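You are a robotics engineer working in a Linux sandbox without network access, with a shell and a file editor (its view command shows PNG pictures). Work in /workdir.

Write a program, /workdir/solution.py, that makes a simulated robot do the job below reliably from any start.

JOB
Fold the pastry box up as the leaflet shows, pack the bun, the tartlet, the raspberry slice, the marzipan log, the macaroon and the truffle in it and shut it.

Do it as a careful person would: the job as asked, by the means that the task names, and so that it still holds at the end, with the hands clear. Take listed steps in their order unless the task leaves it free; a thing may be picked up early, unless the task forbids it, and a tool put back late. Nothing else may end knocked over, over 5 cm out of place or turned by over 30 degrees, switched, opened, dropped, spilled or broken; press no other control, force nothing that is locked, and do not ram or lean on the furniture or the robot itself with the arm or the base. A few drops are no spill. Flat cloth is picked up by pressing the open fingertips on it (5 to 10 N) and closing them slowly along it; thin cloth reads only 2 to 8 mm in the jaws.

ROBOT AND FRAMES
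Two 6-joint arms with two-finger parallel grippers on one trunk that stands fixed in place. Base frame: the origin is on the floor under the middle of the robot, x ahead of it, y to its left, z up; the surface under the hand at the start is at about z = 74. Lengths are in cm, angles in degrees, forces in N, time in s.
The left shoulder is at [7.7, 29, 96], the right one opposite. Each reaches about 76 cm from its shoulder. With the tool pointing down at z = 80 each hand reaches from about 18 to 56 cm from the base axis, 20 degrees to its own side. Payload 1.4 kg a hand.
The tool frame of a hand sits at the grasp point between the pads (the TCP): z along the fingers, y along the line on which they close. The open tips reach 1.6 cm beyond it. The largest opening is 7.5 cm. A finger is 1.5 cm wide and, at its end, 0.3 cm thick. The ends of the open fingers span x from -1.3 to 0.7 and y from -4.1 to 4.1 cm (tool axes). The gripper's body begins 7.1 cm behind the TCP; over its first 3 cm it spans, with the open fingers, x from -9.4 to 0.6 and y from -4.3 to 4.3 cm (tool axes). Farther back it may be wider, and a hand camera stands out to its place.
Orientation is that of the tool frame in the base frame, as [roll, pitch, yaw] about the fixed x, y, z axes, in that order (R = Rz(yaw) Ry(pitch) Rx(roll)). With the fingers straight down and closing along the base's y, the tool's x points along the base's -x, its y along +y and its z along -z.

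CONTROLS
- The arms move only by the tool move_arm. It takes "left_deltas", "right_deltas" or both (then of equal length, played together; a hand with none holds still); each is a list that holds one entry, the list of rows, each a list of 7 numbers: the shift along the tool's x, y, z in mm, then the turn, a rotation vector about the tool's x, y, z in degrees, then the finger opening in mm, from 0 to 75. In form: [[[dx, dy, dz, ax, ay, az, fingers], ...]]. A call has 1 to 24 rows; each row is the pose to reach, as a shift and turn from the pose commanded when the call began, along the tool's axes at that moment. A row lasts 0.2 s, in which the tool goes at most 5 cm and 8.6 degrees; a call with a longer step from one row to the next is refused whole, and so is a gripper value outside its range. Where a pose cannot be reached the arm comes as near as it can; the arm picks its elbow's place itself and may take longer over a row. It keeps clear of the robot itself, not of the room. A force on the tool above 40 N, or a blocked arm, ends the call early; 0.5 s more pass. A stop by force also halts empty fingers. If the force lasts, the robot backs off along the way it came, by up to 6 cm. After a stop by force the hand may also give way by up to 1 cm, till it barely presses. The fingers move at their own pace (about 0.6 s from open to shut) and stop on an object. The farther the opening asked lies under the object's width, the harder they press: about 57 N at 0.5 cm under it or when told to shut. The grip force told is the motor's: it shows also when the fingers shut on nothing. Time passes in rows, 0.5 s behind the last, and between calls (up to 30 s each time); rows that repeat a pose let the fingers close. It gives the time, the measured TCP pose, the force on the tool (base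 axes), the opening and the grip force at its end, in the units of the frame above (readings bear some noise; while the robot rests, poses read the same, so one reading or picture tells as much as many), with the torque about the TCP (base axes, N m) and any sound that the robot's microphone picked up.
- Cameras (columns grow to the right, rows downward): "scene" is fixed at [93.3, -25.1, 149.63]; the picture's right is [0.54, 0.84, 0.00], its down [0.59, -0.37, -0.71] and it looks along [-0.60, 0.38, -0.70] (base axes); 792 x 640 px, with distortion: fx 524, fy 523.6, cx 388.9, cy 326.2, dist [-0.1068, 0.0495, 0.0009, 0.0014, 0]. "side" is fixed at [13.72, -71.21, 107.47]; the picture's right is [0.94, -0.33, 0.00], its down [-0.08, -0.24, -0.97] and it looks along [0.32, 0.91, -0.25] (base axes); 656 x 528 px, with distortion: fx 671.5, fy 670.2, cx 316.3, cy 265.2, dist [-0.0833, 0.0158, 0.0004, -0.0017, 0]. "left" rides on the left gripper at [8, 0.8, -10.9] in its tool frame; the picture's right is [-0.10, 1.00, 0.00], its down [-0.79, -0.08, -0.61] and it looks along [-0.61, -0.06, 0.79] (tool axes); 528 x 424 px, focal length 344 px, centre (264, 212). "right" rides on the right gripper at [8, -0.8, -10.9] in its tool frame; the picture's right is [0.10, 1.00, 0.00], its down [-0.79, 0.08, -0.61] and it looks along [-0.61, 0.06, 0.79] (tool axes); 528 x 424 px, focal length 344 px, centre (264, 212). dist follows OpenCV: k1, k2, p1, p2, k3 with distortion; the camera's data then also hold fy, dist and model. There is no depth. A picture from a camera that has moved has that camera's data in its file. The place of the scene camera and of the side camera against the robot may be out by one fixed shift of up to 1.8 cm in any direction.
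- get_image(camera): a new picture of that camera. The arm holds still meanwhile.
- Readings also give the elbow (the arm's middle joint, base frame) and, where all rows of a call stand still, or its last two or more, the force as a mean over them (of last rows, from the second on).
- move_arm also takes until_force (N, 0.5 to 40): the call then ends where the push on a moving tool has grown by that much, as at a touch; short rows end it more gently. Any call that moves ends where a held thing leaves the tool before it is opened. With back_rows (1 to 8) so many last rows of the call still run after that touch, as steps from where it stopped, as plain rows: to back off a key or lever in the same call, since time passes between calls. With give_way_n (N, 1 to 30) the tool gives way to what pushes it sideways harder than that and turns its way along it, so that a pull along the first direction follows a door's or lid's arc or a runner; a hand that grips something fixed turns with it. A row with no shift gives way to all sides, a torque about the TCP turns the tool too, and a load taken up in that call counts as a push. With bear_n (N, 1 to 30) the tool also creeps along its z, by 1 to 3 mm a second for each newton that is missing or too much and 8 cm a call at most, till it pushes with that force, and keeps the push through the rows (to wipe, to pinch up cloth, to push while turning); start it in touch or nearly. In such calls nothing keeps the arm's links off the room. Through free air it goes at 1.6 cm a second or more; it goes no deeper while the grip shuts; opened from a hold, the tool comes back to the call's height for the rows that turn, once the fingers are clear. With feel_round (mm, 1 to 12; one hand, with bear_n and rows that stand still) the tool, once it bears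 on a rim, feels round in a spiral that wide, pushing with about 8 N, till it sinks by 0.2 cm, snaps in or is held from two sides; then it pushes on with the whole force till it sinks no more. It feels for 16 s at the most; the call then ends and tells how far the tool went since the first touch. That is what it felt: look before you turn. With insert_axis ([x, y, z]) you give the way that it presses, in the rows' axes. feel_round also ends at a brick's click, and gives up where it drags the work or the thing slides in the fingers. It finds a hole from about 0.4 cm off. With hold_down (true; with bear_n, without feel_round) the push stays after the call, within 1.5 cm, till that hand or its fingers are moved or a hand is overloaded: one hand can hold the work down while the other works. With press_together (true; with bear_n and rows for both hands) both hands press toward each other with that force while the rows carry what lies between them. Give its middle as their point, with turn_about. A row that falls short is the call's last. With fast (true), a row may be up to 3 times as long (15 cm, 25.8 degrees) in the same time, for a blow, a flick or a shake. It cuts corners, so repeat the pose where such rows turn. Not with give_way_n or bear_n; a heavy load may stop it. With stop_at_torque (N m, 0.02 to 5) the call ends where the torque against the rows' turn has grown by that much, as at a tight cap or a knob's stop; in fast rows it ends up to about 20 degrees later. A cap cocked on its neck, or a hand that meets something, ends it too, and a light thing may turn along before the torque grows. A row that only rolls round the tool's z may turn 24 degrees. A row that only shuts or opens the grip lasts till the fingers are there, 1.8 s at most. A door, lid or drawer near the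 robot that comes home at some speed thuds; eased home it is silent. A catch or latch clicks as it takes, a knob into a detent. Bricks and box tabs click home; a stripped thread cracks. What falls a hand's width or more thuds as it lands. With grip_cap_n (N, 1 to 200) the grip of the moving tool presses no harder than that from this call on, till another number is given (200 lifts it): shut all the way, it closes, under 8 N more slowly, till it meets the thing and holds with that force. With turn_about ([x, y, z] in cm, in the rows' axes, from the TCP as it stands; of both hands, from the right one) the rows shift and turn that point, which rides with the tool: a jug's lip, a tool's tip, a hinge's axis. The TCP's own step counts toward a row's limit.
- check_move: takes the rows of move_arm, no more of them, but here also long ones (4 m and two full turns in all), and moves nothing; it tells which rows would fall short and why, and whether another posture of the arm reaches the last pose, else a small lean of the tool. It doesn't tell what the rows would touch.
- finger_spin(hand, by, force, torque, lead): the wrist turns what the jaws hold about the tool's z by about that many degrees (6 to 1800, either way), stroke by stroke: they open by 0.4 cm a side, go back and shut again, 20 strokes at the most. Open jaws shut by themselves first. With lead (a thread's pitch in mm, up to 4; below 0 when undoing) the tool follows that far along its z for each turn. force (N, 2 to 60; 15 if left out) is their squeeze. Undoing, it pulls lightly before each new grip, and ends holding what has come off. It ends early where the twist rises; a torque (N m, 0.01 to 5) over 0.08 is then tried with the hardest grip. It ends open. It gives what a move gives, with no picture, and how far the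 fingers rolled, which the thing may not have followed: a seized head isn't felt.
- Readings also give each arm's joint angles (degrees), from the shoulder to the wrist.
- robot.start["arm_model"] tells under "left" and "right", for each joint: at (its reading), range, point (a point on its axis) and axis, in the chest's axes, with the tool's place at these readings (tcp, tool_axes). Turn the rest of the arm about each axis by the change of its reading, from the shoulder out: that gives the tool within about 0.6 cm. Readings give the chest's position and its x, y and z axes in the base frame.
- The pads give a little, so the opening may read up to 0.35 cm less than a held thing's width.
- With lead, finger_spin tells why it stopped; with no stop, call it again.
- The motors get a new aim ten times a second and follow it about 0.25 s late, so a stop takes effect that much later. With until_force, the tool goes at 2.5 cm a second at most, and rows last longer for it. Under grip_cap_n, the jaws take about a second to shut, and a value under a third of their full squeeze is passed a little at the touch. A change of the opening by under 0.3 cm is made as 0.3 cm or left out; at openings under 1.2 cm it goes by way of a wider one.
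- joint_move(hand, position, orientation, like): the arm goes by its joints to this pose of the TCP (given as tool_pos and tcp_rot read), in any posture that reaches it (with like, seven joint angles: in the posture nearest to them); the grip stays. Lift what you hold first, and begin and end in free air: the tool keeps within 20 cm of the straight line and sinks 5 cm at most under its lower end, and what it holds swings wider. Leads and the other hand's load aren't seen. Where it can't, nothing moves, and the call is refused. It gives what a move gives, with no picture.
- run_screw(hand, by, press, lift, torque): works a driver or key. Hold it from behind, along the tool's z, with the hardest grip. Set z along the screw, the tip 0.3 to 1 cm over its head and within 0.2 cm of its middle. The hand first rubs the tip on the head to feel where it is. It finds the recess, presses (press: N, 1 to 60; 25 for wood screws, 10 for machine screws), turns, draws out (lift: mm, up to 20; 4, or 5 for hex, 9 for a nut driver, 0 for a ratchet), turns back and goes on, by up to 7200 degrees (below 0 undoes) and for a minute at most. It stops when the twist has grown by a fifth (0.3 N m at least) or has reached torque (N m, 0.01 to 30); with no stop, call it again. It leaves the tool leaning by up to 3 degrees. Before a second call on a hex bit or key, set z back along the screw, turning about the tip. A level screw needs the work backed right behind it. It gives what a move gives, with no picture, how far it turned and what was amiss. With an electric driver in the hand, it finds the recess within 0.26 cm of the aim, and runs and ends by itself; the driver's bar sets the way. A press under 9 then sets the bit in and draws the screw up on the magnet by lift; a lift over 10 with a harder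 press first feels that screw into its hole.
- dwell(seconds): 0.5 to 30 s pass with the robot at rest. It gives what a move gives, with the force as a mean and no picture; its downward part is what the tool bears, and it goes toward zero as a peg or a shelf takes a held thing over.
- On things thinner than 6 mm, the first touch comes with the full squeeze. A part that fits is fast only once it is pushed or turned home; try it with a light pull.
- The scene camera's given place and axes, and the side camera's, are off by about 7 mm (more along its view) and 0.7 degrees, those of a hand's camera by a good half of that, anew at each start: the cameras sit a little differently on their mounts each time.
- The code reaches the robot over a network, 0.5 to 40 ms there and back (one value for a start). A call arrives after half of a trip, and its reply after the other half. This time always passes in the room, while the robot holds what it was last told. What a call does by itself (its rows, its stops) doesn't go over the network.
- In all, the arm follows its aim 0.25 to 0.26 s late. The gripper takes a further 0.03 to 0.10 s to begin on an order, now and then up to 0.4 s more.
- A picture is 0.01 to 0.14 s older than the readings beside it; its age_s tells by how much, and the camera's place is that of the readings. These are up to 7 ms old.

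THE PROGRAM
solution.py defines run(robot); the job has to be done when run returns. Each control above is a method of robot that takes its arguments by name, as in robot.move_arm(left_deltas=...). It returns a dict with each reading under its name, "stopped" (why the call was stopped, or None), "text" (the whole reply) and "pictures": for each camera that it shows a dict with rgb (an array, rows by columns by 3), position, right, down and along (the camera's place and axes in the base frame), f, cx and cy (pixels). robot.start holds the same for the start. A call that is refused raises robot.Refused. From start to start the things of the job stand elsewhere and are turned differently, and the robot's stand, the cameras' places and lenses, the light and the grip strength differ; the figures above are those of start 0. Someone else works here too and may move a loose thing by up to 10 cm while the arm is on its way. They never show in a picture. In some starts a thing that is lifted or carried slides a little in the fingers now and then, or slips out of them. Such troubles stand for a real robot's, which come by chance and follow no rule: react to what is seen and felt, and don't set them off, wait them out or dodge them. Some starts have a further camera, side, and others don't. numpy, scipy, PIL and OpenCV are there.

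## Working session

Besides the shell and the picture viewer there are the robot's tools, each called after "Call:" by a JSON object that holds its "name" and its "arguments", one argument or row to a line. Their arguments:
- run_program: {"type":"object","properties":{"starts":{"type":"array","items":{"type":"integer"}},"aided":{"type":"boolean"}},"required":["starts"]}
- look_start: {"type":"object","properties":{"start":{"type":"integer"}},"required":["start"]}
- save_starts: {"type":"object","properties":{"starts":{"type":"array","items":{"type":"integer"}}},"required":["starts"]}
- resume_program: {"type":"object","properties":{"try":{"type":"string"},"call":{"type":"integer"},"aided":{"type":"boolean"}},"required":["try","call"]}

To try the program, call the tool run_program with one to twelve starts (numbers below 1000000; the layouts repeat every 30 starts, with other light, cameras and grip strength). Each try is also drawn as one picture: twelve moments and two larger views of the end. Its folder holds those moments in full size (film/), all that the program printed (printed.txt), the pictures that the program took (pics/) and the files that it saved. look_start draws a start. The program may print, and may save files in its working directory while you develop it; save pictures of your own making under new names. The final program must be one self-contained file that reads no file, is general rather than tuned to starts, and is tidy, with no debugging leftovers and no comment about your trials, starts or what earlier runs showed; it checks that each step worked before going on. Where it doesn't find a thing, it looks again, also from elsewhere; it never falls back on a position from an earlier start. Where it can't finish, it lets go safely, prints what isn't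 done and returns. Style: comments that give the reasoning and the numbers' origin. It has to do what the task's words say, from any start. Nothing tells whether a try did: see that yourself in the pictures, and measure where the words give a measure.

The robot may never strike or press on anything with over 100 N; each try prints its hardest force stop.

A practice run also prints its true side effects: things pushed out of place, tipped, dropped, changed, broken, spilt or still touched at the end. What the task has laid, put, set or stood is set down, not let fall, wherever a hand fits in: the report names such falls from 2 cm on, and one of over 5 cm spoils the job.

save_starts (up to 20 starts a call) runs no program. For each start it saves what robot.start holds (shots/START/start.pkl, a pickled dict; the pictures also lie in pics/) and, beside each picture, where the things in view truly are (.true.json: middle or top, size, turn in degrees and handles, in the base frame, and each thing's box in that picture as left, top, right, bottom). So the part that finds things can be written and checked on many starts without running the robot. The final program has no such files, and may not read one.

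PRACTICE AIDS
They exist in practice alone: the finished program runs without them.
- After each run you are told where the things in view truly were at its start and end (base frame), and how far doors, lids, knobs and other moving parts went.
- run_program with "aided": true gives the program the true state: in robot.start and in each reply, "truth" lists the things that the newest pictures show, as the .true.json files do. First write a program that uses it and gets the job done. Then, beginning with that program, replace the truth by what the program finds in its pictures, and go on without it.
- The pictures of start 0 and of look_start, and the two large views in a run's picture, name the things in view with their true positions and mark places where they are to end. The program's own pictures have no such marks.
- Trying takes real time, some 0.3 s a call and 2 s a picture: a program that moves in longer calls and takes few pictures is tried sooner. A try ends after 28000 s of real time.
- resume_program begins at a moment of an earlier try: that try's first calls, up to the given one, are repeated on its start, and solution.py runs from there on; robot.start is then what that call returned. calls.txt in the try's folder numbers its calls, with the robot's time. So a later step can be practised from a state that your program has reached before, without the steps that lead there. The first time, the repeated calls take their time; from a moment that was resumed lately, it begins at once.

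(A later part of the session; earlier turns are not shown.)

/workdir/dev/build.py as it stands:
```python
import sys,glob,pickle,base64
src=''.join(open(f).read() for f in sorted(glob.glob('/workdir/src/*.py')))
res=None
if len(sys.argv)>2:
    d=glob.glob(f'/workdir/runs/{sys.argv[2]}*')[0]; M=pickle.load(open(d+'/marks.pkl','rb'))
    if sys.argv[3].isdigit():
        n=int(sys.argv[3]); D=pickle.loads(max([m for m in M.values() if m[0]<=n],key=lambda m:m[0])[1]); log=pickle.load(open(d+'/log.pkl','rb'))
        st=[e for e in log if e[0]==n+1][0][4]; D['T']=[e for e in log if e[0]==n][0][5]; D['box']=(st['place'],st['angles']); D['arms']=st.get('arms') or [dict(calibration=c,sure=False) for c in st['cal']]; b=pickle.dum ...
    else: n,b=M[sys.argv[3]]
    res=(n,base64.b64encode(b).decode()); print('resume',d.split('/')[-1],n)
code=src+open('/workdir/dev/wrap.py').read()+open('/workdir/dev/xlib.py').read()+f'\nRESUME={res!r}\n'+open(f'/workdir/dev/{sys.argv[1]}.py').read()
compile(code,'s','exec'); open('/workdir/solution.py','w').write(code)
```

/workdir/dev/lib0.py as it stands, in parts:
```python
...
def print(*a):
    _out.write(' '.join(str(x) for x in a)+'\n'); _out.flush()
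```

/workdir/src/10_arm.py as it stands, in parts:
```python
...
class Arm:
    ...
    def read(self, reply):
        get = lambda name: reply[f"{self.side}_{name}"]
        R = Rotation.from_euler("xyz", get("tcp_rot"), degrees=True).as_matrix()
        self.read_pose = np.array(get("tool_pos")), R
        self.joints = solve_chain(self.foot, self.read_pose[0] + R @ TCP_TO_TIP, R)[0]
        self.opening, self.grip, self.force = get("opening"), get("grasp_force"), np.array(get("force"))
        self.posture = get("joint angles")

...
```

```bash
cd /workdir; tail -15 runs/098_start2012/out.txt; echo ------; cat dev/x3.py; echo ------; tail -30 runs/096_start2010/solution.py; ls dev/x*.py
```

```text
>> 168 look @40.0,24.2,17 err 0.1,0.0,-1.0 lS=81/81 s0.90
== MARK sides 168
!!  ~~~~~~~~~^^^^^
  File "solution.py", line 2453, in <lambda>
    STAGES=dict(bearings=lambda j:j.get_bearings(),sides=lambda j:j.fold_sides(),rcal=lambda j:j.calibrate_right(),ears=lambda j:j.fold_ears(),hook=lambda j:j.crease_hook(),front=lambda j:j.fold_front(),
                                                                                               ~~~~~~~~~~~~~~~~~^^
  File "solution.py", line 2127, in calibrate_right
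    self.make_room(hold_need(self.right, -16.5, -45), *(ear_need(self.left, name) for name in EARS))
                   ~~~~~~~~~^^^^^^^^^^^^^^^^^^^^^^^^
  File "solution.py", line 1174, in hold_need
    return Need(arm, {(flip, skew, *spot): [hovering(holding(flip, skew, *spot, 0)), holding(flip, skew, *spot, 17)]
                                                     ~~~~~~~^^^^^^^^^^^^^^^^^^^^^^
TypeError: holding() takes 2 positional arguments but 5 were given

END 168 None
------
def main(job): stages(job,'bearings','shut')
------
_trace(Job,'calibrate',after=lambda out,job,arm,d: say('>>',job.robot.n,'cal',arm.side,out,arm.calibration[:9].round(1)))
_trace(globals(),'solve_calibration',after=lambda out,arm,s,*a: say('>> mis',out[2].round(1)))
_trace(Job,'approach',before=lambda *a: None)
def _bear(out,job):
    r=job.robot
    if 'pastry box' in r.T: r.offset=job.box.place-r.box().place; r.offset[2]=wrap(r.offset[2])
    say('>> bearings',job.box.place,r.offset,'edge',job.ground.edge)
_trace(Job,'get_bearings',after=_bear)
def _true(job,n):
    t=job.robot.T.get(n); return None if t is None else np.r_[t['centre'][:2]+job.robot.offset[:2],t['foot_top_z'][0],t['yaw']]
def _perr(job,n,p):
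    t=_true(job,n)
    if t is None or p is None: return ''
    e=p-t; e[3]=wrap(2*e[3])/2*(n in LONG); k=job.robot.T[n]['tilt']
    return ('e%.1f,%.1f'%tuple(e[:2]) if abs(e[:2]).max()>.65 else '')+(' z%.1f'%e[2] if abs(e[2])>.25 else '')+(' a%.0f'%e[3] if abs(e[3])>10 else '')+(' tilt%d'%k if k>5 else '')
_trace(Job,'locate',after=lambda out,job,n,**k: say('>> P',job.robot.n,n[:3],'?' if out is None else ('in ' if job.box.holds(out[:3]) else '')+_perr(job,n,out)))
_trace(globals(),'choose_grip',after=lambda out,job,n,p: say('>> grip %.2f'%out[0],out[1] and np.round(out[1]),out[2]) or out[0]<.6 and say('>> P grip%.1f'%out[0]))
_trace(globals(),'pick_up',after=lambda out,job,n,w: say('>> P pick',_perr(job,n,out),'o%.1f'%job.right.opening),before=lambda *a:None)
_trace(globals(),'carry',before=lambda *a:None)
_trace(globals(),'set_down',before=lambda *a:None)
_trace(Job,'box_has_stayed',after=lambda out,job: out or say('>> P BOX MOVED'))
TRUE_ANGLES=False
STAGES=dict(bearings=lambda j:j.get_bearings(),sides=lambda j:j.fold_sides(),rcal=lambda j:j.calibrate_right(),ears=lambda j:j.fold_ears(),hook=lambda j:j.crease_hook(),front=lambda j:j.fold_front(),
  wings=lambda j:[j.fold_flap(n,86) for n in('left lid wing','right lid wing')],flap=lambda j:j.fold_flap('lid flap',74),back=lambda j:j.fold_back(),pack=lambda j:[j.pack(n) for n in PASTRIES]+[j.pack_strays()],shut=lambda j:j.shut())
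def stages(job,a,b):
    k=list(STAGES)
    for n in k[k.index(a):k.index(b)+1]: STAGES[n](job); job.robot.mark(n)

RESUME=None
def main(job): stages(job,'bearings','shut')
dev/x1.py
dev/x10.py
dev/x11.py
dev/x12.py
dev/x13.py
dev/x14.py
dev/x15.py
dev/x2.py
dev/x3.py
dev/x4.py
dev/x5.py
dev/x6.py
dev/x7.py
dev/x8.py
dev/x9.py
dev/x_shut057.py
dev/x_tuck046.py
dev/xlib.py
```

```bash
cd /workdir; cat src/65_pack.py; grep -n "holding(" src/*.py; cat > dev/dups.py <<'E'
import ast,glob,collections,builtins
src=''.join(open(f).read() for f in sorted(glob.glob('/workdir/src/*.py')))
t=ast.parse(src)
c=collections.Counter()
for n in t.body:
    if isinstance(n,(ast.FunctionDef,ast.ClassDef)): c[n.name]+=1
    if isinstance(n,ast.Assign):
        for x in n.targets:
            for y in ast.walk(x):
                if isinstance(y,ast.Name): c[y.id]+=1
    if isinstance(n,ast.ClassDef):
        cc=collections.Counter(m.name for m in n.body if isinstance(m,ast.FunctionDef))
        for k,v in cc.items():
            if v>1: print('dup method',n.name,k)
print('dups',[k for k,v in c.items() if v>1])
# unknown globals and unused top names
import symtable
top=symtable.symtable(src,'s','exec'); known={s.get_name() for s in top.get_symbols() if s.is_assigned() or s.is_imported() or s.is_namespace()}
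used=set()
def walk(tb):
    for s in tb.get_symbols():
        if s.is_referenced() and (s.is_global() or tb is top):
            used.add(s.get_name())
            if s.get_name() not in known and not hasattr(builtins,s.get_name()): print('unknown',s.get_name(),tb.get_name())
    for ch in tb.get_children(): walk(ch)
walk(top)
print('unused',sorted(known-used))
E
python dev/dups.py
```

```text
# ----------------------------------------------------------------------------------------- packing

# A pastry weighs about 0.35 N and dents from 7 N on.  Fingers that find themselves well under their cap
# close by 0.3 cm more, which adds 2 N on the soft bun but 5 N or more on the others: hence their low cap.
BUN_GRIP, GENTLE_GRIP = 3.5, 2
EMPTY = 1                        # fingers that read less than this hold no pastry
HOVER = 4.7                      # from here the camera sees a pastry whole, ahead of the fingers
OVER_BOARD, OVER_WALL = 4.3, 6.3  # how high a pastry's foot is carried: 1.3 cm over the others, and over the rim


def grip_step(place, heading, lean, opening, up=0):
    """The fingertips just over a pastry's foot; friction keeps them 0.3 cm higher.  The hand leans outward,
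    which adds to its reach and lifts the fingers' slanted edge clear of the walls."""
    R = turn(UP, heading) @ turn(Y, -lean) @ DOWN
    return Step(place[:3] + (0.75 + up) * UP + R @ [0.15, 0, 0.45], R, opening)


def clearance(arm, step, points):
    """How far the points stay from the wedge of the fingers and from the camera."""
    local = (points - step.tip) @ step.R
    x, y, z = local.T
    wedge = np.max([z, x - 0.7, (1.28 * z - 0.6 - x) / 1.62, -9.4 - x,
                    (abs(y) + 0.36 * z - step.opening / 2 - 0.3) / 1.06, abs(y) - 5], 0)
    return min(wedge.min(), np.linalg.norm(local - arm.camera_place, axis=1).min() - 3)


def slot_of(name):
    return np.array([*PASTRIES[name].slot, HALF_CARD, 90])


def put_need(arm, box, name):
    """The headings and leans in which a hand has room to let go of a pastry in its slot.  The wedge
    is drawn a little large, and a light touch only nudges the box."""
    earlier = list(PASTRIES)[:list(PASTRIES).index(name)]
    points = np.concatenate([box.marks()] + [points_of(other, slot_of(other)) for other in earlier])
    ways = {(90 + off, lean): grip_step(slot_of(name), 90 + off, lean, PASTRIES[name].width + 0.5)
            for off in ((0, -10, 10) if name in LONG else (0, -12, 12, -24, 24)) for lean in (28, 34, 22, 38, 16, 10)}
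    room = {way: clearance(arm, step, points) for way, step in ways.items()}
    return Need(arm, {way: [step, hovering(step)]
                      for way, step in ways.items() if room[way] > min(max(room.values()), 0.1) - 0.5})


def pack_needs(job):
    """The back row is the hardest to reach."""
    return [put_need(job.right, job.box, name) for name, pastry in PASTRIES.items() if pastry.slot[1] > 0]


def choose_grip(job, name, place):
    """How well a pastry can be had (below 0 it can't), and the headings and leans to take it and to put
    it in.  It swivels in the soft grip as it lands, so the two leans may differ; and closing fingers
    turn a long one straight, so they may be set a little askew."""
    arm, box = job.right, job.box
    points = np.concatenate([box.point(box.marks())]
                            + [points_of(*item) for item in job.pastries.items() if item[0] != name])
    ease = lambda *steps: min(min(arm.margin(step.tip, step.R) for step in steps) / 4, 1)
    puts = {way: ease(*map(box.step, steps)) - abs(way[0] - 90) / 200 - abs(way[1] - 26) / 300
            for way, steps in put_need(arm, box, name).ways.items()}
    headings = grid((place[3], place[3] + 180), range(-24, 25, 8)) if name in LONG else grid(range(0, 360, 10), [0])
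    options = []
    for heading, askew in headings:
        for lean in range(-26, 43, 4):
            step, hover = (grip_step(place, heading + askew, lean, PASTRIES[name].width + 2.2, up) for up in (0, HOVER))
            worth = ease(step, hover)
            if worth > -1:
                spin = arm.joints_for(step.tip, step.R)[0][5]
                worth = min(worth, clearance(arm, step, points) + 0.4) - abs(askew) / 80 - abs(spin) / 2000
                put = max(puts, key=lambda way: puts[way] - abs(way[1] - lean) / 90)
                options.append((worth + puts[put] - abs(put[1] - lean) / 90, worth, (heading + askew, lean), put))
    return max(options)[1:] if options else (-1, None, None)


def close_up(job, name, place):
    """Where the right hand's camera sees a pastry that is expected at this place, or None."""
    view = job.view(job.right)
    options = candidates(view, name, spots_in_view(view, place, 2.5, job.box), job.box)
    sure, _, found = max(options, key=lambda option: option[0], default=(0, name, place))
    return at_level(view, found, place[2]) if sure > 0.7 * SURE else None


def pick_up(job, name, way):
    """A last picture from just over the pastry takes out what the calibration leaves.  Gives its place."""
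    arm, width, place = job.right, PASTRIES[name].width, job.pastries[name]
    hover, ahead = grip_step(place, *way, 7.5, HOVER), turn(UP, way[0])[:, 0]
    job.travel(arm, hover, job.height(), grip_cap_n=FREE_GRIP)
    job.settle(arm, hover)
    found = close_up(job, name, place)
    if found is None or abs(sin(found[3] - place[3])) > 0.5:
        job.doubt(hover.tip, f"the {name} seems to have been moved")
        found = place
    # The view is slanted, so along it an error in the hand's height shows as a shift: half of that is believed.
    shift = found[:3] - place[:3]
    shift -= np.clip(shift @ ahead / 2, -0.6, 0.6) * ahead
    place = np.r_[place[:3] + shift + job.shortfall * (ahead - 0.6 * UP), found[3]]
    at = lambda opening, up=0: grip_step(place, *way, opening, up)
    wide = min(width + 2.2 + (5.4 * abs(sin(way[0] - place[3])) if name in LONG else 0), 7.5)
    job.move(arm, [at(wide, HOVER), at(wide, 2.5)], 0.4)
    job.settle(arm, at(wide, 2.5))
    job.move(arm, [at(wide)], 0.2)
    job.move(arm, [at(0)], grip_cap_n=BUN_GRIP if name == "bun" else GENTLE_GRIP)
    if width - 1.7 < arm.opening < width + 0.9:           # the pads and the pastry give by up to 1.1 cm
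        return place
    # Fingers that miss the middle of a round pastry squeeze it out the other way, which tells where to aim next.
    job.move(arm, [at(wide)] * 4 + [at(wide, HOVER), hover], 0.3)
    after = close_up(job, name, found)
    pushed = 0 if after is None else (after - found)[:3] @ ahead
    if abs(pushed) > 0.7:
        job.shortfall = np.clip(job.shortfall + 0.7 * np.sign(pushed), -0.7, 1.4)
    raise Trouble(f"the fingers missed the {name}")


def holding(arm, name):
    """The opening to ask for with a pastry in the fingers.  The slice would yield to one step of 0.3 cm
    after another, so it is left less than half a step, which the gripper doesn't make."""
    return max(arm.opening - 0.14, 0) if name == "raspberry slice" else 0


def emptied(job):
    """Whether the pastry has slipped out.  Empty fingers read up to 2 N, so under 3 N they are shut to tell."""
    if job.right.grip < 3:
        job.move(job.right, [Step(*job.right.pose(), 0)] * 7)
    return job.right.opening < EMPTY


def carry(job, name, place, way):
    """To over the place, no higher than need be."""
    arm, goal, steps = job.right, grip_step(place, *way, holding(job.right, name)), []
    (tip, R), end = arm.pose(), arm.joints_for(goal.tip, goal.R)[0]
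    count = int(max(abs(end - arm.joints).max() / 4, np.linalg.norm(goal.tip - tip) / 2)) + 1
    for share in np.linspace(0, 1, count + 1):
        p, R = arm.pose(arm.joints + share * (end - arm.joints))
        near = abs((p - job.box.origin) @ job.box.R)[:2].max() < 14      # half the box, half a pastry, a step and a cm
        steps.append(Step(np.r_[p[:2], TABLE + 0.4 + (OVER_WALL if near else OVER_BOARD)], R, goal.opening))
    over = goal._replace(tip=np.r_[goal.tip[:2], steps[-1].tip[2]])
    job.move(arm, steps + [over] * 2, 0.6, carrying=True)
    job.settle(arm, over)
    if emptied(job):
        raise Trouble("the pastry has slipped out")


def set_down(job, name, place, way):
    """Shutting the fingers again over it tells whether it has stayed down."""
    arm, at = job.right, lambda opening, up: grip_step(place, *way, opening, up)
    for spare in (0.5, 1.2, 2):
        held, wide = holding(arm, name), max(PASTRIES[name].width, arm.opening) + spare
        job.move(arm, [at(held, 1.7), at(held, -0.1)], 0.25, carrying=True)
        job.move(arm, [at(wide, -0.1)] * 4)
        job.move(arm, [at(wide, 2.5), at(wide, OVER_WALL)], 0.25)
        job.move(arm, [at(0, OVER_WALL)])
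        if arm.opening < EMPTY:
            break
    job.pastries[name] = place


src/55_fold.py:169:def holding(flip, skew, y, roll, press):
src/55_fold.py:177:    return Need(arm, {(flip, skew, *spot): [hovering(holding(flip, skew, *spot, 0)), holding(flip, skew, *spot, 17)]
src/55_fold.py:182:    job.approach(arm, holding(*way, 0), check)
src/55_fold.py:183:    press = next((press for press in range(17, 8, -1) if arm.strain(job.box.step(holding(*way, press))) < 0.8), 8)
src/55_fold.py:184:    job.act(arm, [holding(*way, 4), holding(*way, press)], 0.25)
src/55_fold.py:188:    job.act(arm, [holding(*way, 0), hovering(holding(*way, 0))], 0.4)
src/65_pack.py:111:def holding(arm, name):
src/65_pack.py:126:    arm, goal, steps = job.right, grip_step(place, *way, holding(job.right, name)), []
src/65_pack.py:144:        held, wide = holding(arm, name), max(PASTRIES[name].width, arm.opening) + spare
dups ['holding']
unused ['HOOKS', 'half_planes', 'run']
```

```bash
cd /workdir; python dev/sum.py 098 2030 | head -60
```

```text
#### 098_start2030 
 [bearings 49] 49:pinch →rS=4; 69:pinch →rS=16; 90:pinch !40N! →rS=16; 109:pinch →rS=23; 129:overfold →rS=55; 144:slide(36,13,-91) →; 158:pinch →lS=3; 178:pinch →lS=3; 198:pinch !40N! →lS=12; 217:pinch →lS=18; 237:overfold →lS=56; 251:overfold →lS=82; 265:overfold →rS=82; 
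 [sides 280] 
!!  ~~~~~~~~~^^^^^
  File "solution.py", line 2453, in <lambda>
    STAGES=dict(bearings=lambda j:j.get_bearings(),sides=lambda j:j.fold_sides(),rcal=lambda j:j.calibrate_right(),ears=lambda j:j.fold_ears(),hook=lambda j:j.crease_hook(),front=lambda j:j.fold_front(),
                                                                                               ~~~~~~~~~~~~~~~~~^^
  File "solution.py", line 2127, in calibrate_right
    self.make_room(hold_need(self.right, -16.5, -45), *(ear_need(self.left, name) for name in EARS))
                   ~~~~~~~~~^^^^^^^^^^^^^^^^^^^^^^^^
  File "solution.py", line 1174, in hold_need
    return Need(arm, {(flip, skew, *spot): [hovering(holding(flip, skew, *spot, 0)), holding(flip, skew, *spot, 17)]
                                                     ~~~~~~~^^^^^^^^^^^^^^^^^^^^^^
TypeError: holding() takes 2 positional arguments but 5 were given

END 280 None
 END 280 None
```

```bash
cd /workdir; sed -i 's/def holding(arm, name)/def held_opening(arm, name)/; s/holding(job.right, name)/held_opening(job.right, name)/; s/holding(arm, name)/held_opening(arm, name)/' src/65_pack.py; grep -n "held_opening" src/*.py; grep -n "HOOKS\|half_planes" src/*.py dev/*.py | head; python dev/wrapl.py; cat src/80_run.py; cat src/70_job.py
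```

```text
src/65_pack.py:111:def held_opening(arm, name):
src/65_pack.py:126:    arm, goal, steps = job.right, grip_step(place, *way, held_opening(job.right, name)), []
src/65_pack.py:144:        held, wide = held_opening(arm, name), max(PASTRIES[name].width, arm.opening) + spare
src/20_model.py:88:def half_planes(outline):
src/20_model.py:96:BOUNDS = [half_planes(panel.outline) for panel in PANELS.values()]
src/70_job.py:10:HOOKS = (45, 0), (53, 0), (61, 0), (68, 2), (68, 10), (68, 20), (68, 30), (68, 40), (68, 50)
src/70_job.py:12:                     for front in range(0, 90, 5) for top, inner in HOOKS]
dev/x6.py:7:        job.look(HOOKS if name=='wall top' else sweep(name))
def run(robot):
    job = Job(robot)
    steps = [("find the blank", job.get_bearings), ("fold the sides", job.fold_sides),
             ("calibrate the right arm", job.calibrate_right), ("fold the ears", job.fold_ears),
             ("crease the inner wall", job.crease_hook), ("lock the front wall", job.fold_front),
             *((f"fold the {name}", partial(job.fold_flap, name, least)) for name, least in LID_FOLDS.items()),
             ("fold the back wall", job.fold_back),
             *((f"pack the {name}", partial(job.pack, name)) for name in PASTRIES),
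             ("check that all are packed", job.pack_strays), ("shut the box", job.shut)]
    # Each step goes by what it sees, so after a mishap it can simply begin again.
    mishaps = 0
    while steps:
        try:
            steps[0][1]()
            steps.pop(0)
        except (Trouble, GiveUp) as reason:
            job.retreat()
            mishaps += 1
            if isinstance(reason, GiveUp) or mishaps > 6:
                print(f"Stopped: {reason}.  Not done: {', '.join(what for what, _ in steps)}.")
                break
    else:
        print("The box is folded, packed and shut.")
    for arm in (job.right, job.left):
        with suppress(Trouble):
            job.park(arm)
# ----------------------------------------------------------------------------------------- the job

def sweep(name, top=102):
    return [{name: angle} for angle in range(0, top, 3)]


SIDES = "left side", "right side"
LOCKED = {"front wall": 90, "wall top": 82, "inner wall": 98,
          **dict.fromkeys((*SIDES, "left front ear", "right front ear"), 90)}
HOOKS = (45, 0), (53, 0), (61, 0), (68, 2), (68, 10), (68, 20), (68, 30), (68, 40), (68, 50)
FRONTS = [LOCKED] + [{"front wall": front, "wall top": top, "inner wall": inner}
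                     for front in range(0, 90, 5) for top, inner in HOOKS]
# The wings must stand square to pass inside the side walls; the lid's flap gets a finger's help.
LID_FOLDS = {"left lid wing": 86, "right lid wing": 86, "lid flap": 74}
SHUT = {"back wall": 88, "lid": 91}
LIDS = [SHUT] + [{"back wall": back, "lid": lid} for back in range(0, 88, 4) for lid in range(0, min(back + 9, 80), 4)]


class Job(Body):
    def __init__(self, robot):
        super().__init__(robot)
        self.box = self.mount = self.ground = None
        self.pastries = {}           # where each was last seen or put
        self.doubted = []            # the spots from which a thing didn't look as expected
        self.checked = False         # whether a look has just shown that the box has stayed
        self.shortfall = 0           # how much farther off than they look the pastries have turned out to be

    # ------------------------------------------------------------------------------------ moving

    def hook(self):
        return self.box.angles["wall top"] + self.box.angles["inner wall"]

    def lid(self):
        return self.box.angles["back wall"] + self.box.angles["lid"]

    def height(self):
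        """How high the hands travel."""
        return max(11, self.box.marks()[:, 2].max() + 5) if self.box else 11

    def fits(self, arm, step, spare=3):
        return arm.margin(*self.box.step(step)[:2]) > spare

    def act(self, arm, steps, pace=0.7, **options):
        self.move(arm, [self.box.step(step) for step in steps], pace, **options)

    def park(self, arm, aside=40):
        """Up and off to the arm's own side, out of the other's way."""
        out = turn(UP, aside if arm is self.left else -aside) @ X
        goal = Step(arm.foot + 24 * out, pointing_down(np.cross(UP, out)), 0)
        if np.linalg.norm(arm.pose()[0] - goal.tip) > 3:
            self.travel(arm, goal, self.height(), grip_cap_n=FREE_GRIP)

    def doubt(self, spot, why):
        """A picture on the way doesn't show a thing where it should be.  If a closer look has just
        brought the hand back to the same spot, that picture is overruled."""
        if all(np.linalg.norm(spot - other) > 1.5 for other in self.doubted[-3:]):
            self.doubted.append(spot)
            raise Trouble(why)

    def approach(self, arm, step, check=True):
        """To a pose near the box, with a last picture on the way: it tells whether the box is still
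        there, and takes out what the calibration leaves in this posture."""
        hover = self.box.step(hovering(step))
        self.travel(arm, hover, self.height(), grip_cap_n=FREE_GRIP)
        if check:
            fit = fit_box([self.view(arm)], self.box, blurs=(5, 3.5, 2.5, 2, 1.5), roam=0.25)
            if fit.support > 0.55 and np.linalg.norm((fit.box.place - self.box.place)[:2]) < 0.8:
                self.box = fit.box
            elif fit.count > 50:
                self.doubt(hover.tip, "the box seems to have been moved")
        self.act(arm, [step], 0.6)
        self.settle(arm, self.box.step(step))

    def retreat(self):
        """Lets go of whatever the hands hold, and draws them back the way they point.  Once they have
        room they open wide, lest a folded wall spring apart between them and come along."""
        for arm in (self.right, self.left):
            for _ in range(3):
                tip, R = arm.pose()
                if tip[2] > TABLE + self.height() - 2:
                    break
                loose, wide = (min(arm.opening + 2, 7.5), 7.5) if arm.opening > 0.08 else (0, 0)
                back = lambda far, up, opening: Step(tip - far * R[:, 2] + up * UP, R, opening)
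                with suppress(Trouble):
                    self.move(arm, [back(0, 0.3, loose)] * 4 + [back(2, 0.3, loose)] + [back(2, 0.3, wide)] * 3
                              + [back(5, 0, wide), back(5, 3, wide)], 0.4, grip_cap_n=FREE_GRIP)
                    break

    def until(self, done, attempt, guesses, what, tries=6):
        """Makes attempts, with a look after each, until the pictures show that it is done."""
        for _ in range(tries):
            if done():
                return
            try:
                attempt()
            except Trouble:
                self.retreat()
            self.look(*guesses)
        if not done():
            raise GiveUp(what)

    # ----------------------------------------------------------------------------------- looking

    def view(self, arm=None):
        """A new picture from that hand's camera, or else from the scene camera."""
        camera = arm.side if arm else "scene"
        reply = self.robot.get_image(camera=camera)
        self.heard += reply["text"]
        return View(reply["pictures"][camera], arm, [a for a in (self.left, self.right) if a is not arm], self.mount)

    def survey(self, target, wanted, shunned=()):
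        """Two pictures of the target from the left hand that show the wanted points, as far apart as may be
        along both axes of the box, so that no edge moves along both lines of sight."""
        arm, marks, poses = self.left, self.box.point(self.box.marks()[::4]), []
        for azimuth, lean, distance in grid(np.arange(0, 360, 15), (-10, 0, 14), (33, 40)):
            step = sighting(arm, target, azimuth, lean, distance)
            hand, eye = hand_points(arm, step), step.tip + step.R @ arm.camera_place
            if (arm.margin(step.tip, step.R) > 4 and np.linalg.norm(hand[:, None] - marks, axis=2).min() > 5
                    and self.ground.room_for(np.zeros((1, 3)), hand - TABLE * UP)[0] > 4
                    and all(np.linalg.norm(step.tip - view.tip) > 6 for view in shunned)):
                shown = in_picture((wanted - eye) @ step.R @ arm.camera_axes).mean()
                poses.append((step, unit(target - eye) @ self.box.R * (33 / distance) ** 0.5, shown))
        if not poses:
            return []
        steps, ways, shown = zip(*poses)
        worth = np.prod(abs(np.array(ways)[:, None] - ways)[..., :2], -1) * (np.outer(shown, shown) + 0.01) ** 2
        views = []
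        for step in sorted((steps[k] for k in np.unravel_index(worth.argmax(), worth.shape)),
                           key=lambda step: abs(arm.joints_for(step.tip, step.R)[0] - arm.joints).max()):
            with suppress(Trouble):
                self.travel(arm, step, self.height(), grip_cap_n=FREE_GRIP)
            views.append(self.view(arm))
        return views

    def look(self, *guesses):
        """Finds the box's place, and for each list of guesses the angles of the creases that it names."""
        creases = [name for group in guesses for name in group[-1]]
        spot = np.mean([crease_of(name)[0] for name in creases or ["base"]], 0) * 0.6 + 2 * UP
        panels = [NAMES.index(name) for name in carried_by(creases or ["base"])]
        wanted = np.isin(MARK_PANEL, panels) & (MARK_KIND == CUT)
        with suppress(Trouble):
            self.park(self.right)
        views, box = [], self.box
        for attempt in range(4):
            views = views[-2:] + self.survey(box.point(spot), box.point(box.marks()[wanted]), views)
            fit = make_out(views, box, guesses)
            if fit.support > 0.55 and fit.doubt[:2].max() < 0.3:
                self.box = fit.box
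                return
            if fit.support > 0.5:
                box = Box(fit.box.place, box.angles)
            if attempt % 2 == 0 and fit.support <= 0.5:   # it may have been moved far: ask the scene camera
                with suppress(Trouble):
                    self.park(self.left)
                box = self.box = find_box([self.view()], box, 15, 60, 1.2, creases, play=(0.01, 0.01)).box
                views = []
        raise GiveUp("the box can't be made out")

    def calibrate(self, arm, doubt):
        views = []
        for step in calibration_steps(arm, self.box):
            with suppress(Trouble):
                self.travel(arm, step, self.height())
            views.append(self.view(arm))
        box = calibrate_from(arm, views, self.box, doubt)
        self.box = box or self.box
        return box is not None

    def get_bearings(self):
        """Finds the blank, calibrates the left arm and the scene camera on it, and maps the table."""
        views = [View(self.robot.start["pictures"]["scene"], None, (self.left, self.right))]
        for aside in (40, 15, 30, 0):
            self.park(self.right, aside)
            views.append(self.view())
            first = find_box(views[-1:], Box((40, 17, 0)), 30, 180, 1.5, play=(0.01, 0.01))
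            self.box = first.box.copy()
            calibrated = first.support > 0.45 and self.calibrate(self.left, [1.5] * 3)
            self.park(self.left)
            self.park(self.right, -15)
            views.append(self.view())
            again = fit_box(views[-1:], first.box, play=(0.01, 0.01))
            if calibrated and again.support > 0.45 and np.linalg.norm((again.box.place - first.box.place)[:2]) < 1:
                break
        else:
            raise GiveUp("the blank can't be made out")
        # The scene camera's true pose is the one from which the blank shows where the hand has found it.
        view, R = views[-1], self.box.R @ again.box.R.T
        view.eye, view.axes = self.box.origin + R @ (view.eye - again.box.origin), R @ view.axes
        fit = fit_box([view], self.box, play=(0.8, 2), roam=0.01)
        self.mount = fit.eye, fit.axes
        for view in views:
            view.eye, view.axes = self.mount
        self.ground = Ground(views, self.box)
        self.park(self.right)

    # ----------------------------------------------------------------------------------- sliding

    def make_room(self, *needs):
        """Slides the box to where it suits the needs, unless it does already.  Gives the way for each.
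        A slide ends up to 0.7 cm off its aim, so in a tight place the next one would do no better."""
        for enough in (0.55, 0.2, 0.05, -np.inf):
            worth, ways = comfort(self.ground, self.box, self.box.place[None], needs)
            walls = self.handles((0, -4, 4))
            if worth[0] > enough or not walls:
                break
            grips = [hinge.gripping(angle, 0, 2.5) for hinge, angle in walls]
            best, grip, path = plan_slide(self.ground, self.box, self.left, grips, needs)
            if best < worth[0] + 0.25 or worth[0] > 0.2 and np.linalg.norm((path[-1] - path[0]) * [1, 1, 0.3]) < 2:
                break
            try:
                self.slide(*walls[grip], path)
            except Trouble:
                self.retreat()
            self.look()
        return [way[0] for way in ways]

    def handles(self, offsets):
        """Grips on the side walls that stand.  They fold a wall a little further in, since one that is
        held open keeps that."""
        return [(hinge._replace(point=tuple(hinge.point + along * Y)), min(self.box.angles[name] + 6, 90))
                for name in SIDES for hinge in hinges(name) for along in offsets if self.box.angles[name] > 45]

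    def take_side(self, hinge, angle):
        self.approach(self.left, hinge.gripping(angle, 3.4, 6.5))
        self.act(self.left, [hinge.gripping(angle, 3.4, 2.5)] + [hinge.gripping(angle, 0, 2.5)] * 4, 0.5)
        if self.left.opening < 0.08:
            raise Trouble("the fingers missed the side wall")

    def slide(self, hinge, angle, path):
        """Takes the box by a side wall and slides it along the path."""
        arm, at = self.left, lambda opening, depth=2.5: hinge.gripping(angle, opening, depth)
        self.park(self.right)
        self.take_side(hinge, angle)
        self.move(arm, [Box(place).step(at(0)) for place in path])
        self.box.place = path[-1]
        self.settle(arm, self.box.step(at(0)))
        self.act(arm, [at(3)] * 3 + [at(3, 8)])

    # ------------------------------------------------------------------------------- the folds

    def flap_need(self, name, stage, top=134):
        """The poses for a flap that is still flat (stage 0), raised a little (1) or standing (2)."""
        length, top = FLAPS[name][2], 118 if "wing" in name or name == "wall top" else top
        poses = [lambda h: pinch_poses(h, length), lambda h: overfold_poses(h, length, top),
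                 lambda h: flatten_poses(h, length)]
        return Need(self.left, {hinge: sum((p(hinge) for p in poses[stage:3 if "wing" in name else 2]), [])
                                for hinge in hinges(name)})

    def fold_flap(self, name, least):
        """Folds a flap till it rests at `least` or more, or nearly so if the hardest fold is repeated in vain.
        Pinches alone leave it under 48 degrees.  Only a wing that stands can be straddled to flatten it."""
        length, angle, guesses, hardest, jams = FLAPS[name][2], lambda: self.box.angles[name], sweep(name, 49), 0, 0

        def attempt():
            nonlocal hardest, jams
            stage = 0 if angle() < 17 else 2 if angle() > 62 and "wing" in name else 1
            hardest += angle() > 62
            if stage:
                guesses[:] = sweep(name)
            hinge, = self.make_room(self.flap_need(name, stage, min(least / 0.62 + 12, 134)))
            if stage == 0:
                jams += 1                        # unless it gets through
                pinch_up(self, hinge, length, angle(), jams - 1)
                jams -= 1
            elif stage == 1:
                overfold(self, hinge, length, angle(), 141)
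            else:
                flatten(self, hinge, length, angle())

        self.until(lambda: angle() >= least - 2 * max(hardest - 1, 0), attempt, [guesses],
                   f"the {name} isn't folded", 15)

    def fold_sides(self):
        """The side that is easier where the blank lies comes first: it is the handle to slide it by."""
        ease = lambda name: comfort(self.ground, self.box, self.box.place[None], [self.flap_need(name, 0, 95)])[0][0]
        first, second = sorted(SIDES, key=ease, reverse=True)
        self.fold_flap(first, 50)
        for name in (second, first):
            self.fold_flap(name, 78)

    def calibrate_right(self):
        self.make_room(hold_need(self.right, -16.5, -45), *(ear_need(self.left, name) for name in EARS))
        for _ in range(3):
            self.park(self.left)
            if self.calibrate(self.right, [0.01] * 3):
                return
            self.look()
        raise GiveUp("the right hand can't make out the box")

    def fold_ears(self):
        unfolded = lambda: [name for name in EARS if self.box.angles[name] < (85 if "back" in name else 68)]

        def attempt():
            names = unfolded()
            hold, *flips = self.make_room(hold_need(self.right, -16.5, -45),
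                                          *(ear_need(self.left, name) for name in names))
            self.park(self.left)
            hold_down(self, self.right, hold)
            for name, flip in zip(names, flips):
                fold_ear(self, name, flip)
            let_go(self, self.right, hold)

        self.until(lambda: not unfolded(), attempt, [sweep(name, 112) for name in EARS], "the ears aren't folded in", 5)

    def crease_hook(self):
        def attempt():
            if self.hook() < 34:
                grip, hold, way = self.make_room(*scoop_needs(self))
                self.park(self.left)
                scoop_hook(self, grip, hold, way)
                self.park(self.right)
                let_go(self, self.left, hold)
            else:
                hinge, = self.make_room(self.flap_need("wall top", 1))
                overfold(self, hinge, 5.37, self.hook(), 118, least=2.2)

        self.until(lambda: self.hook() > 54, attempt, [sweep("wall top")], "the inner wall isn't creased", 8)

    def fold_front(self):
        """A wall whose tabs have missed their slots looks locked for a minute or two, so it takes the click, too."""
        angles, guesses = lambda: self.box.angles, [guess for guess in FRONTS if guess["inner wall"] <= 10]

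        def attempt():
            front = angles()["front wall"]
            if front >= 40:
                guesses[:] = FRONTS
            hold, way = self.make_room(hold_need(self.left, 2, 28), front_need(self.right))
            self.park(self.right)
            hold_down(self, self.left, hold)
            (lift_front if front < 17 else raise_front if front < 40 else lock_front)(self, way)
            if "click" in self.heard:            # locking draws the sides upright, which the look must expect
                self.box.angles.update(LOCKED)
            self.park(self.right)
            let_go(self, self.left, hold)

        self.heard = ""
        locked = lambda: angles()["front wall"] > 80 and self.hook() > 165 and "click" in self.heard
        self.until(locked, attempt, [guesses], "the front wall isn't locked", 12)
        self.box.angles.update(LOCKED)

    def fold_back(self):
        def attempt():
            flip, skew, hold, *_ = self.make_room(*lid_needs(self), *pack_needs(self))
            self.park(self.left)
            hold_down(self, self.right, hold)
            if self.lid() < 13:
                lift_lid(self, flip)
            else:
                raise_back(self, skew)
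            let_go(self, self.right, hold)

        self.until(lambda: self.lid() > 40, attempt, [LIDS], "the back wall isn't folded")

    # ---------------------------------------------------------------------------------- packing

    def look_down(self, spot):
        """A picture of the spot between the right hand's open fingers, from as nearly above as the arm can come."""
        arm, marks, poses = self.right, self.box.point(self.box.marks()), []
        for azimuth, lean in grid(np.arange(0, 360, 15), range(-25, 36, 10)):
            step = sighting(arm, np.r_[spot[:2], BOARD_TOP], azimuth, lean, 33)._replace(opening=7.5)
            if arm.margin(step.tip, step.R) > 4 and clearance(arm, step, marks) > 4:
                poses.append((abs(lean + 15) + abs(arm.joints_for(step.tip, step.R)[0][5]) / 20, step))
        if poses:
            with suppress(Trouble):
                self.travel(arm, min(poses, key=lambda pose: pose[0])[1], self.height(), grip_cap_n=FREE_GRIP)
        return self.view(arm)

    def left_out(self):
        """The pastries that the scene camera sees outside the box, in the right arm's reach."""
        for arm in (self.left, self.right):
            self.park(arm)
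        found = find_pastries(self.view(), self.right.foot[:2] + (39, 22), 36, self.box)
        return {name: place for name, place in found.items()
                if place[0] > self.ground.edge and not self.box.holds(place[:3])}

    def spots_for(self, name, everywhere):
        """Where the pastry was last seen, where the scene camera sees it, then the box and the table in reach."""
        if name in self.pastries:
            yield self.pastries[name]
        yield from (place for other, place in self.left_out().items() if other == name)
        if everywhere:
            yield self.box.place
            yield from (self.right.foot + reach * turn(UP, way)[:, 0]
                        for reach in (42, 56, 25) for way in range(-15, 66, 20))

    def locate(self, name, everywhere):
        """A pastry is measured near the middle of a picture.  Those still to be packed are noted on the way."""
        later = list(PASTRIES)[list(PASTRIES).index(name) + 1:]
        for spot in self.spots_for(name, everywhere):
            for _ in range(2):
                found = find_pastries(self.look_down(spot), spot, 20, self.box)
                self.pastries.update({other: place for other, place in found.items()
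                                      if other in later and not self.box.holds(place[:3])})
                if name not in found:
                    break
                if np.linalg.norm(found[name][:2] - spot[:2]) < 5:
                    self.pastries[name] = found[name]
                    return found[name]
                spot = found[name]

    def slot(self, name):
        return np.r_[self.box.point(slot_of(name)[:3]), self.box.place[2] + 90]

    def box_has_stayed(self):
        """The scene camera tells this best; the hand's stands in where an arm is in its way."""
        fits = (fit_box([self.view(arm)], self.box, play=(0.01, 0.01)) for arm in (None, self.right))
        shift = lambda fit: np.linalg.norm((fit.box.place - self.box.place) * [1, 1, 0.1])
        return any(fit.support > 0.57 and fit.count > 50 and shift(fit) < 1 for fit in fits)

    def transfer(self, name, take, put):
        """If the box has been moved meanwhile, the pastry goes back to where it was."""
        place, slot, put = pick_up(self, name, take), self.slot(name), (put[0] + self.box.place[2], put[1])
        trusted, self.checked = self.checked, False
        try:
            carry(self, name, slot, put)
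            if trusted or self.box_has_stayed():
                return set_down(self, name, slot, put)
        except Trouble:
            if emptied(self):
                self.pastries[name] = np.r_[self.right.pose()[0][:2], place[2:]]
                raise
        carry(self, name, place, take)
        set_down(self, name, place, take)
        before = self.box.place
        self.look()
        self.checked = np.linalg.norm((self.box.place - before)[:2]) < 0.7
        raise Trouble("the way into the box wasn't clear")

    def pack(self, name):
        """The walls' shade can hide a pastry.  So one that the fingers have left on the box's floor counts
        as packed unless it is seen elsewhere."""
        placed, self.pastries = False, self.pastries or self.left_out()
        for _ in range(7):
            if not placed:
                self.make_room(*lid_needs(self), *pack_needs(self))
                self.park(self.left)
            place = self.locate(name, everywhere=not placed)
            if place is None:
                if placed:
                    return
                raise GiveUp(f"the {name} can't be found")
            inside = self.box.holds(place[:3])
            if inside and (placed or np.linalg.norm((place - self.slot(name))[:2]) < 1.5):
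                return
            worth, take, put = choose_grip(self, name, place)
            if inside and worth < 0.2:
                return
            if take is None:
                raise GiveUp(f"the {name} is out of reach")
            try:
                placed = False
                self.transfer(name, take, put)
                placed = True
            except Trouble:
                self.retreat()
        raise GiveUp(f"the {name} won't go into the box")

    def pack_strays(self):
        """A last look round, in case one has come out again or the box was moved under it."""
        for name, place in self.left_out().items():
            found = find_pastries(self.look_down(place), place, 5, self.box, 1.5 * SURE)
            if name in found and not self.box.holds(found[name][:3]):
                self.pastries[name] = found[name]
                self.pack(name)

    def shut(self):
        def attempt():
            _, skew, _, way = self.make_room(*lid_needs(self))
            self.park(self.left)
            shut_lid(self, skew, way)

        self.until(lambda: self.lid() > 172, attempt, [LIDS], "the box isn't shut", 5)
```

```bash
cd /workdir; python dev/wrapl.py; python dev/dups.py; python dev/build.py x3; python -c "import ast;ast.parse(open('solution.py').read())"
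```

```text
dups []
unused ['HOOKS', 'half_planes', 'run']
```

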